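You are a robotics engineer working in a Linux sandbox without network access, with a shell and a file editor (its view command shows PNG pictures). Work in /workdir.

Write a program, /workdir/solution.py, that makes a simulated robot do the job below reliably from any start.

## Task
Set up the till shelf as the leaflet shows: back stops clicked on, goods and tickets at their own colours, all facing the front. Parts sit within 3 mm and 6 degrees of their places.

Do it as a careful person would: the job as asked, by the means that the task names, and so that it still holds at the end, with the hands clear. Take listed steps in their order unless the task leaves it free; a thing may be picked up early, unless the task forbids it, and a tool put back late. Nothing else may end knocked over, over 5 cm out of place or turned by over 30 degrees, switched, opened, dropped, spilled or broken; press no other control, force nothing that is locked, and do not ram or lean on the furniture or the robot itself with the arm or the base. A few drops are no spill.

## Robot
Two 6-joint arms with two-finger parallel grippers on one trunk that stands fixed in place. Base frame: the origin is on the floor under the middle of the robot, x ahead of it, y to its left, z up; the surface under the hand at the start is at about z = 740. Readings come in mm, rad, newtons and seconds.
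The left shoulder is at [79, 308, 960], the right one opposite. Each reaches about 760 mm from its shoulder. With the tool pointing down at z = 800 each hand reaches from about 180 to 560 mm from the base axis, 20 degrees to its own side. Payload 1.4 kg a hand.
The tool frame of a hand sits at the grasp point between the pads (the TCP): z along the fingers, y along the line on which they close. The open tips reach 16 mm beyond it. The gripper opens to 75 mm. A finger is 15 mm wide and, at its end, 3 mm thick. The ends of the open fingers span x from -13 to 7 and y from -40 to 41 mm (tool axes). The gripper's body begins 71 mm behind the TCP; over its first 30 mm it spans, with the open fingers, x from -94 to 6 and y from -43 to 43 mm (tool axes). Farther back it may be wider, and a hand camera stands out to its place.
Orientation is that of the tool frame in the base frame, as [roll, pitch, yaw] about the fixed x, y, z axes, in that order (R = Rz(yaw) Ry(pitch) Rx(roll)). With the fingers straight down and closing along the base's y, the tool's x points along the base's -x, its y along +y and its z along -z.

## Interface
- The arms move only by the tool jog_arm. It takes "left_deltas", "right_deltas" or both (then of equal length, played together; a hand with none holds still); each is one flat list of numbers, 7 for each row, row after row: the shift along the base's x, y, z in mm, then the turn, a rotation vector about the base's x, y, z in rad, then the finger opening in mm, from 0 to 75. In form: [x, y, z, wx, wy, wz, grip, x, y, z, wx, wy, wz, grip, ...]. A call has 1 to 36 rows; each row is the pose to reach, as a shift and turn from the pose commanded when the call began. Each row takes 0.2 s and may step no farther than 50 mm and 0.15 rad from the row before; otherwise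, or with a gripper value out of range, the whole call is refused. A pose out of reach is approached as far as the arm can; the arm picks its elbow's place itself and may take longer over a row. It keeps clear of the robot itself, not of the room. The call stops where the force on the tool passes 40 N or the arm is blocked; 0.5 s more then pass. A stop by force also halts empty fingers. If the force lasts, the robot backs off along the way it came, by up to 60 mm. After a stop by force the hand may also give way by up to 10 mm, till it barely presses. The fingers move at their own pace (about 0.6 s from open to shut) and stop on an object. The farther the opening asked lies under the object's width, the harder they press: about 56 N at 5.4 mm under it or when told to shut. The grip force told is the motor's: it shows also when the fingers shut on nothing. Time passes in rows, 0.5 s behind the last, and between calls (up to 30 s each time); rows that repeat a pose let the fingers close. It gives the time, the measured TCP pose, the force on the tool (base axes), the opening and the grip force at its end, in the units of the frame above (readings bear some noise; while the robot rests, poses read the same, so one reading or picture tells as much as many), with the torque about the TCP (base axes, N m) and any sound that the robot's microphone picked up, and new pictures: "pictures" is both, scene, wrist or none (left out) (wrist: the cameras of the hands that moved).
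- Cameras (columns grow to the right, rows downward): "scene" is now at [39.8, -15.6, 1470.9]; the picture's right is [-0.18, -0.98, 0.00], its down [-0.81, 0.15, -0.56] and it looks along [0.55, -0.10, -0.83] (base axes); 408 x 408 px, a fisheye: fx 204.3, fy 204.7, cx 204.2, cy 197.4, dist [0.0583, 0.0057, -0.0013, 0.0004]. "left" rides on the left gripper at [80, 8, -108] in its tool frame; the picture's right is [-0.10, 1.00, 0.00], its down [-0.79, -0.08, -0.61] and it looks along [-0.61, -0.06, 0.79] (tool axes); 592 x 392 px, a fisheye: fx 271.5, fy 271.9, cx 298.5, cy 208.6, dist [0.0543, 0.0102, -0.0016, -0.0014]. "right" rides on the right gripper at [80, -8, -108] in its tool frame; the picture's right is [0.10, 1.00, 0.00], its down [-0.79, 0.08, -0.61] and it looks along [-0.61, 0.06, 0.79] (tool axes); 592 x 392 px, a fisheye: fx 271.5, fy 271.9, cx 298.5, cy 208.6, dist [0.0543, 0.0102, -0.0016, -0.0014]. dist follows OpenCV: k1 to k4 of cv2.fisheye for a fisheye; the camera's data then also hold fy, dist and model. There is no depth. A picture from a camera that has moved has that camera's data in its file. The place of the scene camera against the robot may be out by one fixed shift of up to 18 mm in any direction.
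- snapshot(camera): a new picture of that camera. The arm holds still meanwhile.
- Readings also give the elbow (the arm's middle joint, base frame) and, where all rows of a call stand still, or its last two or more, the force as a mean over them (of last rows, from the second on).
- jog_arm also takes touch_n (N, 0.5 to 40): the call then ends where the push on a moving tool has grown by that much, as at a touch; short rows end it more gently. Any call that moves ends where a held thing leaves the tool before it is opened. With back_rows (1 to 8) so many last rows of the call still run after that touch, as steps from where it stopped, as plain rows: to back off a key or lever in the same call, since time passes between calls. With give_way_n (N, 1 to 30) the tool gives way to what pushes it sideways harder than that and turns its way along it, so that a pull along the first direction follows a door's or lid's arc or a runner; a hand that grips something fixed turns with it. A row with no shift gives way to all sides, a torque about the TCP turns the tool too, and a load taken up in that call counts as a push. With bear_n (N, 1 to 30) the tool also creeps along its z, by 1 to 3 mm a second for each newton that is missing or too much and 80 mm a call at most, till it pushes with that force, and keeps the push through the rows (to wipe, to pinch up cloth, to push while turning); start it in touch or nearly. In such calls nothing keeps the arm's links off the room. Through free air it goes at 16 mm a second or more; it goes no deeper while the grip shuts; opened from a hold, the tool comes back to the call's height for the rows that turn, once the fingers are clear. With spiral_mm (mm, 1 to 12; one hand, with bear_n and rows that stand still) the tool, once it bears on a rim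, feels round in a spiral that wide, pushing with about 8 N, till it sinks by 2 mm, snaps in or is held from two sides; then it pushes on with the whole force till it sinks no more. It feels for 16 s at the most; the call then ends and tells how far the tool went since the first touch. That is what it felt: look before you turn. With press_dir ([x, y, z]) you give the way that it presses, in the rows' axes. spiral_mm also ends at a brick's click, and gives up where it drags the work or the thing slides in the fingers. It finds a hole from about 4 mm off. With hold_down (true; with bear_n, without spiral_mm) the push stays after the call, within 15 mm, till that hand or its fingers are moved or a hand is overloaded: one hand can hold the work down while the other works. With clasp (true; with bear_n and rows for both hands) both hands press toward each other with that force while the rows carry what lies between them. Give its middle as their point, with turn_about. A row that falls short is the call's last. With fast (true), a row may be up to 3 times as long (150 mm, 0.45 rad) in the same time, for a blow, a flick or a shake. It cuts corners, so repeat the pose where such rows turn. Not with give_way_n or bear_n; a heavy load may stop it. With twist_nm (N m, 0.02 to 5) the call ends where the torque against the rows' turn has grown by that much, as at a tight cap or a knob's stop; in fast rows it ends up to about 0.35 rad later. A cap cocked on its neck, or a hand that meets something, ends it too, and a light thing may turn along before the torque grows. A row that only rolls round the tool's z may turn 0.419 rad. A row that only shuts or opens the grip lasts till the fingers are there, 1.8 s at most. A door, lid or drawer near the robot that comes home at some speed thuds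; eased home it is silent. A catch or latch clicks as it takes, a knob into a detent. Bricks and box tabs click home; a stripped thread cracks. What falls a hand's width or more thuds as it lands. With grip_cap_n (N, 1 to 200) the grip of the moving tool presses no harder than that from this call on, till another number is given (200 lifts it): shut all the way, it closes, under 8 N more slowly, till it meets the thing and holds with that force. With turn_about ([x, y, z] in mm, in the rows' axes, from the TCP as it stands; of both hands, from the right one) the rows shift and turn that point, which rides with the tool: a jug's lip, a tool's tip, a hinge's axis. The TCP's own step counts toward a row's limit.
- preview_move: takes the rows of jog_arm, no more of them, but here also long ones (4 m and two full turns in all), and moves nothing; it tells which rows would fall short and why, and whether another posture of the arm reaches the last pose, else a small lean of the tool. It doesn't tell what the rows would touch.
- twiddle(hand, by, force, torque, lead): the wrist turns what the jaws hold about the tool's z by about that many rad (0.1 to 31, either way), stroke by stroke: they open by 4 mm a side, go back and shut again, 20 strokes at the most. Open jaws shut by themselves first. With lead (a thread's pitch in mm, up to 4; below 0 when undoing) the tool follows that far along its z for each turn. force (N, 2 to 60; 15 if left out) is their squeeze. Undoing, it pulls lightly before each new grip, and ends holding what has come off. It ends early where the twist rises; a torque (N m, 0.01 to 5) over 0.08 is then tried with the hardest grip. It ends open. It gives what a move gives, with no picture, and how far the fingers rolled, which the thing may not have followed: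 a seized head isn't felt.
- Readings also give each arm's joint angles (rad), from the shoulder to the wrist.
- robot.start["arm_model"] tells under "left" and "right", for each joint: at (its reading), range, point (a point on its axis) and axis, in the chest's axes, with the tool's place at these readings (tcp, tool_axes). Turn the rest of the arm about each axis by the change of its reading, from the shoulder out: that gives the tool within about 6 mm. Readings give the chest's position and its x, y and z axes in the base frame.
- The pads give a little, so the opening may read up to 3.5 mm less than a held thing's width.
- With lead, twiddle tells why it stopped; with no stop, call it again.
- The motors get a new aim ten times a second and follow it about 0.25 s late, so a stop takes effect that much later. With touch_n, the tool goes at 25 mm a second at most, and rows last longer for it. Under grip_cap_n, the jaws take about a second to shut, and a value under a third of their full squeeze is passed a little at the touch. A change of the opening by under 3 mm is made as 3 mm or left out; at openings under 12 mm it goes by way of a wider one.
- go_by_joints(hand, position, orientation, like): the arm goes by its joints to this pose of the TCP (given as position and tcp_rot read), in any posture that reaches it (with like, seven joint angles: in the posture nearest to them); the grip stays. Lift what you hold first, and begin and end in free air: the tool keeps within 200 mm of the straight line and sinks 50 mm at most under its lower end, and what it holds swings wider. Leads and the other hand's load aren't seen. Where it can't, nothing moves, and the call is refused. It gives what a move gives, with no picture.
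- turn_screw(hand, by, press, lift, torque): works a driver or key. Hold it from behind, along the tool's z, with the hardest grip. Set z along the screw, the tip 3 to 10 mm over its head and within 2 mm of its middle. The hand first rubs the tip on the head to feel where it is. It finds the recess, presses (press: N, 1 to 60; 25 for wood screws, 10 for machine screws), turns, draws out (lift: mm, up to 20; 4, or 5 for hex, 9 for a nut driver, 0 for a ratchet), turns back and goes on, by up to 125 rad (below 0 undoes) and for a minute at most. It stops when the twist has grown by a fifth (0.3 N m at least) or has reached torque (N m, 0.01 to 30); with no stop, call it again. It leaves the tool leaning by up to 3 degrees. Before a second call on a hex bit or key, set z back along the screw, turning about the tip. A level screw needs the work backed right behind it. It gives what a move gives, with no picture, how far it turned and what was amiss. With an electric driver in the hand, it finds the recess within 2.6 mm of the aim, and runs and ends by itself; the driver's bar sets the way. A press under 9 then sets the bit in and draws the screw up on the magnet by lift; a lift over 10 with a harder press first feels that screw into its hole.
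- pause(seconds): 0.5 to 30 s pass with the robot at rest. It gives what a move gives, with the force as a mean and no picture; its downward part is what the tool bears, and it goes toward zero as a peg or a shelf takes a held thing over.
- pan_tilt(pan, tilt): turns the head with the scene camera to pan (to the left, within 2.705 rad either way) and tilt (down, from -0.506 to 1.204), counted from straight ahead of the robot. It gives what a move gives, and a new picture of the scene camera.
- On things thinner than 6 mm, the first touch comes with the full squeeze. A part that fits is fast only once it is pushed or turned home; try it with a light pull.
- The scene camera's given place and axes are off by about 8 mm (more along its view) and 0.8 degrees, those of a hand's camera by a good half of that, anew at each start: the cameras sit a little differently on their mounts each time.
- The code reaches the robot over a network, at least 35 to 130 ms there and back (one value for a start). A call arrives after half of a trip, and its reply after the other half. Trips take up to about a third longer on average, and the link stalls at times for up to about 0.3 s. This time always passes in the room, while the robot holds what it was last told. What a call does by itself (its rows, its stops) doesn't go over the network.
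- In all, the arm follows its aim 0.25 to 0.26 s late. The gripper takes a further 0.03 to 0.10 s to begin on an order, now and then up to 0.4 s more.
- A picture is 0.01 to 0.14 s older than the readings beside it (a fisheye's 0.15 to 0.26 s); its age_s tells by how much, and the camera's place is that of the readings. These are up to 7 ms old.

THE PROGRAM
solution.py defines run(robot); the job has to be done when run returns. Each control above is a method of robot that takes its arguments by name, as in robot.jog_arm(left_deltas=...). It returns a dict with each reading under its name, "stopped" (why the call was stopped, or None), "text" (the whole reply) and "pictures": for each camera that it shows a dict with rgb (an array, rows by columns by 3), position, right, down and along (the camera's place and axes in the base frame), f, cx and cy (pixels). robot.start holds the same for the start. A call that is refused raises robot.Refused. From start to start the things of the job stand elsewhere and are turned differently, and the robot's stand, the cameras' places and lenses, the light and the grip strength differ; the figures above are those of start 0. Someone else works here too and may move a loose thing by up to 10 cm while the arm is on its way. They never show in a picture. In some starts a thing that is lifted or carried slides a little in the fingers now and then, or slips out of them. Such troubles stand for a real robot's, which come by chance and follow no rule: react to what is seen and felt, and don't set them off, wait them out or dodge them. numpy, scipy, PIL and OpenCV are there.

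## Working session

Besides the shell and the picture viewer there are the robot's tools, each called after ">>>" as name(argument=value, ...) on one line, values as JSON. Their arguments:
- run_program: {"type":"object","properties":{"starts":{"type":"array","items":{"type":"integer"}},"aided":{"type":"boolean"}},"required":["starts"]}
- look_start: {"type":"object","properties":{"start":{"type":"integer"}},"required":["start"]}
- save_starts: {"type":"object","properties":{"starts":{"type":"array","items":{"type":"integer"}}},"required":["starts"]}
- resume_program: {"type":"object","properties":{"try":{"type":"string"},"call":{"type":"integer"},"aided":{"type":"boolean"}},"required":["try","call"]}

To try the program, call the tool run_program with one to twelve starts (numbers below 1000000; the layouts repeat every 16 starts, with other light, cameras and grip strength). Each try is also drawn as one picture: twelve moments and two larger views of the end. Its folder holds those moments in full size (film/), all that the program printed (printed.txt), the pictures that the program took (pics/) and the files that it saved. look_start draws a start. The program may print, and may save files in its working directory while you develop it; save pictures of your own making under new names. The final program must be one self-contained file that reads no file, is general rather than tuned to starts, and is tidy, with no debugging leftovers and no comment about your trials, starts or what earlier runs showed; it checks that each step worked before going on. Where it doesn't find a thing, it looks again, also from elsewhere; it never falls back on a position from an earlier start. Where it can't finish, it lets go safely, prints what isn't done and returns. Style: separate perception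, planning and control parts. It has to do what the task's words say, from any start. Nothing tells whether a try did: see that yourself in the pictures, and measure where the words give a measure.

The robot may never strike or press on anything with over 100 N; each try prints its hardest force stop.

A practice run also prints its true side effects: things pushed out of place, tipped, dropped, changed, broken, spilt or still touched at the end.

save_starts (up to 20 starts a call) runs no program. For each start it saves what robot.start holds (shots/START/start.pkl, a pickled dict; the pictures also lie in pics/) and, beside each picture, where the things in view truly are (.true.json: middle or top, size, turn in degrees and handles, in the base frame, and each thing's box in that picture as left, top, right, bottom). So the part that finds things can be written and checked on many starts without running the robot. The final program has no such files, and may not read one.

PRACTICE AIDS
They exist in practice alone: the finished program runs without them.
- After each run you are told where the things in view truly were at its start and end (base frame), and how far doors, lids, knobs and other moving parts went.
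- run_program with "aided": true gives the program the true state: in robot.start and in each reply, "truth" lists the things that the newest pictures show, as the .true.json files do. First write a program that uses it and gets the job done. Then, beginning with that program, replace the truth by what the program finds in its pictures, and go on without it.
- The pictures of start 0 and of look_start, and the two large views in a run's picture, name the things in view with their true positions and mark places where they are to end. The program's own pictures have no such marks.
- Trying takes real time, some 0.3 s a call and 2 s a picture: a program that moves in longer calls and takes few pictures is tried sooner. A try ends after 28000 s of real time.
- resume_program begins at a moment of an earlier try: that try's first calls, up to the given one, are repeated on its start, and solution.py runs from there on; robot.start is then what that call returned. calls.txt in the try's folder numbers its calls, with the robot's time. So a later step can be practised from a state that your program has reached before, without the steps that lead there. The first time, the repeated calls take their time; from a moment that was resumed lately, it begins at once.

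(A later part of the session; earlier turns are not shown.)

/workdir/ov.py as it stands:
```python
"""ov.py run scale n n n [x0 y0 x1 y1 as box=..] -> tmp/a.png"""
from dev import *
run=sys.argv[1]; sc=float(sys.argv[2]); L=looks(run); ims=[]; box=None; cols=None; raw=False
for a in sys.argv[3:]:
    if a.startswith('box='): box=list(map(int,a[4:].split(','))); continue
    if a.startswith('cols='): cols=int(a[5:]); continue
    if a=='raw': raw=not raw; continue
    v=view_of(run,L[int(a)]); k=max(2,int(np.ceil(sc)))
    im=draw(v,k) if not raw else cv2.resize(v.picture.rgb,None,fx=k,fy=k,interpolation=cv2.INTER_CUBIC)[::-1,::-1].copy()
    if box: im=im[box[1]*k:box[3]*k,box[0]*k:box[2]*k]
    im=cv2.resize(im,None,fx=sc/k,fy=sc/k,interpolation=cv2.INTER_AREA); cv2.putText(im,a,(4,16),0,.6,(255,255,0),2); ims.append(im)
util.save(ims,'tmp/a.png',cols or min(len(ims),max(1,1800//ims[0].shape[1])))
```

```bash
cd /workdir; python ov.py runs/035_start132 1.2 cols=2 354 362; cat tmp/t20.py
```

```text
"""offline: random fallen poses -> chain of transfers"""
import sys; sys.path.insert(0,'/workdir')
from dev import *
LAY=pickle.load(open('tmp/layouts.pkl','rb'))
SH={s:(534,-50) for s in range(16)}; SH.update({s:(534,-100) for s in (1,4,14)}); SH.update({s:(484,300) for s in (5,6,10,15)})
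KN={'hand gel bottle':GOODS_KINDS[GREEN],'bubble mix bottle':GOODS_KINDS[PINK],'cotton bud box':GOODS_KINDS[BLUE],**{COLOUR_NAMES[c]+' price ticket':k for c,k in TICKET_KINDS.items()}}
for seed in range(int(sys.argv[1]),int(sys.argv[2])):
    rng=np.random.default_rng(seed); s=int(rng.integers(16)); col=(BLUE,GREEN,PINK)[seed%3]; kind=GOODS_KINDS[col]
    t0=time.time(); sh=upright(SH[s][0]+6,SH[s][1],740); steps=leaflet(sh); goals=sum(steps,[])
    parts=[Part(KN[t['name']],upright(*t['centre'][:2],t['foot_top_z'][0],(t['yaw']+90)*DEG),None) for t in LAY[s] if t['name'] in KN]
    mine=[p for p in parts if p.kind is kind][rng.integers(2)]; parts.remove(mine)
    things=[Thing('shelf',SHELF,sh),Thing('racks',RACKS,sh)]+parts+[Thing(g.name,g.kind.model,g.place) for g in steps[0]+steps[1]]
    g=[g for g in steps[2] if g.kind is kind][0]
    while True:
        h=rng.uniform(-180,180); side={BLUE:0,GREEN:180*rng.integers(2),PINK:rng.uniform(0,360)}[col]
        xy=mine.home[:2,3]+rng.uniform(0,.6)*(np.array([430,SH[s][1]])-mine.home[:2,3])+rng.normal(0,50,2)
        mine.place=lying(kind.model,turn(h*DEG*UP)@turn((0,-np.pi/2,0))@turn(side*DEG*UP),xy)
        if all(t.model.distance(apply(inverse(t.place)@mine.place,kind.skin[:,:3])).min()>2 for t in things): break
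    things=[t for t in things if t not in parts or not t.kind.stands or len(sys.argv)<4]
    things.append(mine); arms=[ArmModel(x,nominal_mount(x)[0]) for x in SIGN]; out=[]; ok=False
    for k in range(6):
        tr=plan_transfer(arms,things,mine,g)
        if tr is None: out.append('NONE %s'%[(len(free_grasps(a,things,mine)),len(free_grasps(a,[mine],mine))) for a in arms]); break
        a=tr.arm; t1=mine.place@tr.grasp; t2=tr.goal.place@tr.grasp
        txt='[%s t%.0f>%.0f c%.0f %s %s'%(a.side[0].upper(),np.arccos(-t1[2,2])/DEG,np.arccos(-t2[2,2])/DEG,tr.cost,np.rint(tr.goal.place[:2,3]).astype(int),'lie' if lies(tr.goal.place) else 'y%.0f'%(yaw_of(tr.goal.place)/DEG))
        if plan_route(a,Room(things,a),PARKED[a.side],a.reach(tr.standoff)[0],hand_balls(kind.opening)) is None: txt+=' !go'
        rest=[t for t in things if t is not mine]
        if plan_route(a,Room(rest,a),a.reach(shifted(t1,LIFT*UP))[0],a.reach(tr.goal.at(tr.goal.hover)@tr.grasp)[0],loaded_balls(kind,inverse(tr.grasp))) is None: txt+=' !carry'
        mine.place=tr.goal.place; out.append(txt+']')
        if tr.goal is g: ok=True; out[-1]='OK'; break
    print(seed,kind.name[:5],np.rint(xy).astype(int),'h%.0f'%h,' '.join(out),'%.0fs'%(time.time()-t0),flush=True)
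```

View /workdir/tmp/a.png

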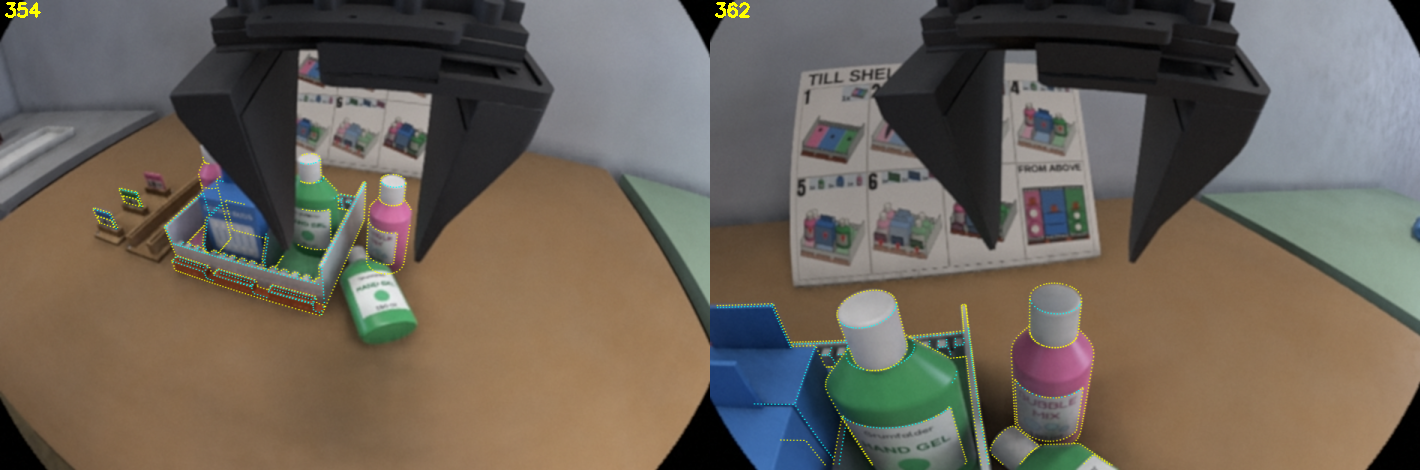

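```bash
cd /workdir; for d in runs/02[89]_start* runs/03[0-5]_start*; do if [ -f $d/printed.txt ]; then n=$(grep -c "left the tool\|slipped out" $d/printed.txt); echo "$d drops=$n $(grep -h 'Not done\|set up' $d/printed.txt | cut -c1-100) | $(grep -h 'left the tool\|slipped out' $d/printed.txt | cut -d: -f1 | tr '\n' ',') $(grep -h '^wall' $d/printed.txt)"; fi; done
```

```text
runs/028_start52 drops=0 The shelf is set up. |  wall 2011 s, sim 989 s, calls 649
runs/028_start54 drops=0 The shelf is set up. |  wall 1918 s, sim 894 s, calls 612
runs/028_start58 drops=0 The shelf is set up. |  wall 2103 s, sim 937 s, calls 656
runs/028_start67 drops=0 The shelf is set up. |  wall 1386 s, sim 638 s, calls 430
runs/029_start66 drops=0 The shelf is set up. |  wall 1305 s, sim 635 s, calls 410
runs/029_start71 drops=0 The shelf is set up. |  wall 1389 s, sim 650 s, calls 404
runs/029_start72 drops=0 The shelf is set up. |  wall 1811 s, sim 900 s, calls 558
runs/029_start75 drops=0 The shelf is set up. |  wall 1758 s, sim 836 s, calls 541
runs/029_start76 drops=0 The shelf is set up. |  wall 1705 s, sim 853 s, calls 532
runs/029_start77 drops=0 The shelf is set up. |  wall 1477 s, sim 723 s, calls 448
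runs/029_start79 drops=4 Not done: front blue box, blue ticket, green ticket, pink ticket | rear blue box,front green bottle,front green bottle,front green bottle, wall 1796 s, sim 909 s, calls 538
runs/030_start0 drops=1 Not done: rear blue box, rear pink bottle | rear blue box, wall 923 s, sim 580 s, calls 394
runs/030_start1 drops=0 The shelf is set up. |  wall 571 s, sim 344 s, calls 195
runs/030_start3 drops=0 The shelf is set up. |  wall 673 s, sim 426 s, calls 239
runs/030_start5 drops=1 Not done: rear blue box | rear green bottle, wall 1218 s, sim 766 s, calls 442
runs/031_start10 drops=0 Not done: front blue box |  wall 1766 s, sim 1004 s, calls 511
runs/031_start15 drops=0 Not done: front blue box, front pink bottle |  wall 1245 s, sim 728 s, calls 412
runs/031_start2 drops=0 Not done: back stop of the pink lane, rear blue box, rear green bottle, rear pink bottle, front blue |  wall 678 s, sim 385 s, calls 186
runs/031_start4 drops=3 Not done: front pink bottle | rear blue box,rear blue box,rear green bottle, wall 1729 s, sim 960 s, calls 545
runs/031_start6 drops=0  |  wall 2243 s, sim 1305 s, calls 729
runs/031_start7 drops=0 Not done: front pink bottle |  wall 1390 s, sim 759 s, calls 444
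runs/032_start82 drops=0 The shelf is set up. |  wall 1654 s, sim 871 s, calls 606
runs/032_start83 drops=0 The shelf is set up. |  wall 1177 s, sim 640 s, calls 424
runs/032_start84 drops=1 The shelf is set up. | front pink bottle, wall 2071 s, sim 1061 s, calls 693
runs/032_start86 drops=0 The shelf is set up. |  wall 1389 s, sim 757 s, calls 515
runs/032_start88 drops=0 The shelf is set up. |  wall 1349 s, sim 752 s, calls 474
runs/032_start90 drops=2  | rear pink bottle,rear pink bottle, wall 3081 s, sim 1401 s, calls 1096
runs/032_start95 drops=0 The shelf is set up. |  wall 1415 s, sim 755 s, calls 507
runs/033_start101 drops=0 Not done: right divider, left divider, back stop of the green lane, back stop of the blue lane, back |  wall 1203 s, sim 629 s, calls 455
runs/033_start103 drops=0 The shelf is set up. |  wall 1459 s, sim 732 s, calls 509
runs/033_start105 drops=0 The shelf is set up. |  wall 1300 s, sim 681 s, calls 450
runs/033_start106 drops=0 Not done: right divider, left divider, back stop of the green lane, back stop of the blue lane, back |  wall 1531 s, sim 968 s, calls 857
runs/033_start107 drops=0  |  wall 2642 s, sim 1401 s, calls 924
runs/033_start108 drops=0 The shelf is set up. |  wall 1407 s, sim 712 s, calls 481
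runs/033_start109 drops=0 The shelf is set up. |  wall 1283 s, sim 640 s, calls 428
runs/033_start110 drops=0 The shelf is set up. |  wall 1531 s, sim 791 s, calls 494
runs/033_start97 drops=0 The shelf is set up. |  wall 1471 s, sim 749 s, calls 522
runs/034_start0 drops=0 The shelf is set up. |  wall 194 s, sim 75 s, calls 54
runs/034_start1 drops=0 The shelf is set up. |  wall 179 s, sim 77 s, calls 57
runs/034_start101 drops=0 Not done: right divider, left divider |  wall 1255 s, sim 714 s, calls 486
runs/034_start106 drops=1  | right divider, wall 2677 s, sim 1401 s, calls 1229
runs/034_start117 drops=0 The shelf is set up. |  wall 153 s, sim 65 s, calls 49
runs/034_start122 drops=0 The shelf is set up. |  wall 150 s, sim 69 s, calls 51
runs/034_start15 drops=0 The shelf is set up. |  wall 157 s, sim 65 s, calls 48
runs/034_start4 drops=0 The shelf is set up. |  wall 157 s, sim 73 s, calls 50
runs/034_start6 drops=0 The shelf is set up. |  wall 147 s, sim 69 s, calls 52
runs/034_start7 drops=0 The shelf is set up. |  wall 196 s, sim 76 s, calls 57
runs/035_start129 drops=0 Not done: left divider, back stop of the green lane, back stop of the blue lane, back stop of the pi |  wall 625 s, sim 332 s, calls 275
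runs/035_start130 drops=0 The shelf is set up. |  wall 1541 s, sim 694 s, calls 466
runs/035_start131 drops=0 The shelf is set up. |  wall 1556 s, sim 721 s, calls 484
runs/035_start132 drops=2 Not done: front blue box, front green bottle, blue ticket, green ticket, pink ticket | front blue box,front green bottle, wall 1775 s, sim 865 s, calls 498
runs/035_start133 drops=0 The shelf is set up. |  wall 2026 s, sim 897 s, calls 608
runs/035_start134 drops=0 The shelf is set up. |  wall 1635 s, sim 705 s, calls 510
runs/035_start138 drops=0 The shelf is set up. |  wall 1468 s, sim 652 s, calls 468
runs/035_start139 drops=0 The shelf is set up. |  wall 1522 s, sim 679 s, calls 479
runs/035_start140 drops=0 The shelf is set up. |  wall 1913 s, sim 859 s, calls 582
runs/035_start143 drops=1 The shelf is set up. | rear pink bottle, wall 1988 s, sim 861 s, calls 596
```

```bash
cd /workdir; cp -r src tmp/src_ctx14a; cat tmp/ed.py; grep -n "\.width\|\.opening\|\.release\|\.hold\b\|\.pad\b\|\.capped\|\.squeeze\|\.yaws\|\.tilts\|loaded_balls\|grasp_at\|can_place" src/*.py | cut -c1-170; sed -n 1,60p src/a_geometry.py
```

```text
def sub(f,a,b,n=1):
    f='/workdir/'+(f if '/' in f or f.endswith('.py') else 'src/'+f+'.py')
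    s=open(f).read(); assert s.count(a)>=1,(f,a); assert n==0 or s.count(a)==1,('many',f,a); open(f,'w').write(s.replace(a,b))
def between(f,a,b,new):
    """replaces from the start of a up to (not including) b"""
    f='/workdir/'+(f if '/' in f or f.endswith('.py') else 'src/'+f+'.py')
    s=open(f).read(); i=s.index(a); j=s.index(b,i+1) if b else len(s); open(f,'w').write(s[:i]+new+s[j:])
src/b_models2.py:37:        self.hold, self.pad = np.array(hold, float), np.array(pad, float)
src/b_models2.py:38:        self.width, (self.opening, self.release), self.squeeze = width, openings, squeeze
src/b_models2.py:39:        self.weight, self.yaws, self.tilts = weight, np.array(yaws) * DEG, np.arange(*tilts, 5) * DEG
src/b_models2.py:40:        self.play, self.lean, self.stands, self.capped = play, lean * DEG, play is SPREAD_SHELVED, len(yaws) > 1
src/c_vision3.py:6:        self.kind, self.home, self.hold, self.times_missed = kind, place, pose(kind.hold), 0
src/c_vision3.py:14:            self.pivot = self.hold
src/c_vision3.py:161:            hold = place @ part.hold
src/c_vision3.py:162:            strained = np.abs(difference(inverse(anchor @ part.hold) @ hold, pose()) / spread).max() > 2.5
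src/c_vision3.py:164:            places = [hold @ pose(rotation=turn((0, angle, 0))) @ inverse(part.hold)
src/c_vision3.py:197:        riders = [Thing('hand', hand_mask(round(arm.opening)), arm.tool())]
src/e_planning.py:20:def loaded_balls(kind, grip):
src/e_planning.py:21:    return np.vstack([hand_balls(kind.width), np.c_[apply(grip, kind.skin[:, :3]), kind.skin[:, 3]]])
src/e_planning.py:77:def grasp_at(kind, yaw, tilt):
src/e_planning.py:78:    return pose(kind.hold, tool_axes(yaw, tilt)) @ pose(-kind.pad)
src/e_planning.py:84:             grasp_at(goal.kind, yaw, tilt)) for yaw, tilt in itertools.product(goal.kind.yaws, goal.kind.tilts)
src/e_planning.py:91:    for yaw, tilt in grid(np.arange(0, 360, 15 if kind.capped else 180), np.arange(-140, 141, 5)) * DEG:
src/e_planning.py:92:        grasp = grasp_at(kind, yaw, tilt)
src/e_planning.py:96:            if spare >= 0 and way_out(arm, room, tool, kind.opening)[0] < 60:
src/e_planning.py:114:        taking, standoff = way_out(arm, before, part.place @ grasp, kind.opening)
src/e_planning.py:116:            cost += taking + way_out(arm, after, goal.place @ grasp, kind.release)[0]
src/e_planning.py:221:def can_place(arm, room, goal, grip):
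src/e_planning.py:224:    return arm.reach(tool)[1] > -7 and room.clearance([tool], hand_balls(goal.kind.width))[0] > -2.5
src/e_planning.py:232:    if not part.kind.stands and can_place(arm, room, rack_goal(part.kind, part.home), grip):
src/f_control.py:71:        self.joints, self.opening = joints, reply[self.side + '_opening']
src/f_control.py:80:        return loaded_balls(self.load.kind, self.grip) if self.load else hand_balls(round(self.asked_opening))
src/f_control.py:252:        self.set_opening(0, grip_cap_n=kind.squeeze)
src/f_control.py:253:        if not max(kind.width - 4.5, 1.0) < self.opening < kind.width + 2.5:
src/f_control.py:254:            self.set_opening(kind.opening)
src/f_control.py:258:        part.hold = pose(kind.hold, turn((yaw if kind.capped else np.pi * round(yaw / np.pi)) * UP))
src/f_control.py:259:        hold = inverse(self.tool()) @ part.place @ part.hold
src/f_control.py:262:        self.grip = self.first_grip = hold @ inverse(part.hold)
src/f_control.py:263:        self.load, self.weight, self.held_opening, self.heard_click = part, kind.weight, self.opening, False
src/f_control.py:266:        return self.load is not None and self.opening > max(self.held_opening - 4, 1.0)
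src/g_job.py:167:            arm.asked_opening = part.kind.opening
src/g_job.py:227:            if not can_place(arm.model, self.room(arm), goal, arm.grip):
src/g_job.py:287:                if scatter == 3 or not can_place(arm.model, self.room(arm), goal, arm.grip):
src/g_job.py:295:        arm.let_go(part.kind.release)
src/g_job.py:312:        arm.let_go(part.kind.release)
src/g_job.py:373:                arm.let_go(arm.load.kind.opening)
"""Sets up the till shelf: dividers, back stops, two rows of goods, price tickets.

Units are mm, rad, N and s. A pose is a 4 x 4 matrix. The parts of this file are
geometry, models of the things, perception, planning, control and the job itself.
"""
import functools
import itertools
import re

import cv2
import numpy as np
from scipy.spatial import ConvexHull
from scipy.spatial.transform import Rotation

DEG = np.pi / 180
UP = np.array([0.0, 0.0, 1.0])


# ======================================================================================
# Geometry
# ======================================================================================

def turn(vector):
    return Rotation.from_rotvec(np.asarray(vector, float)).as_matrix()


def turn_vector(matrix):
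    return Rotation.from_matrix(matrix[:3, :3]).as_rotvec()


def pose(position=(0, 0, 0), rotation=None):
    result = np.eye(4)
    result[:3, 3] = position
    if rotation is not None:
        result[:3, :3] = rotation
    return result


def upright(x, y, z, yaw=0.0):
    return pose((x, y, z), turn((0, 0, yaw)))


def inverse(frame):
    return pose(-frame[:3, :3].T @ frame[:3, 3], frame[:3, :3].T)


def apply(frame, points):
    return np.asarray(points, float) @ frame[:3, :3].T + frame[:3, 3]


def shifted(frame, shift):
    return pose(frame[:3, 3] + shift, frame[:3, :3])


def nudged(frame, twist):
    """The frame shifted by twist[:3] and turned about its origin by twist[3:], in outer axes."""
    return pose(frame[:3, 3] + twist[:3], turn(twist[3:]) @ frame[:3, :3])


def difference(frame, reference):
```

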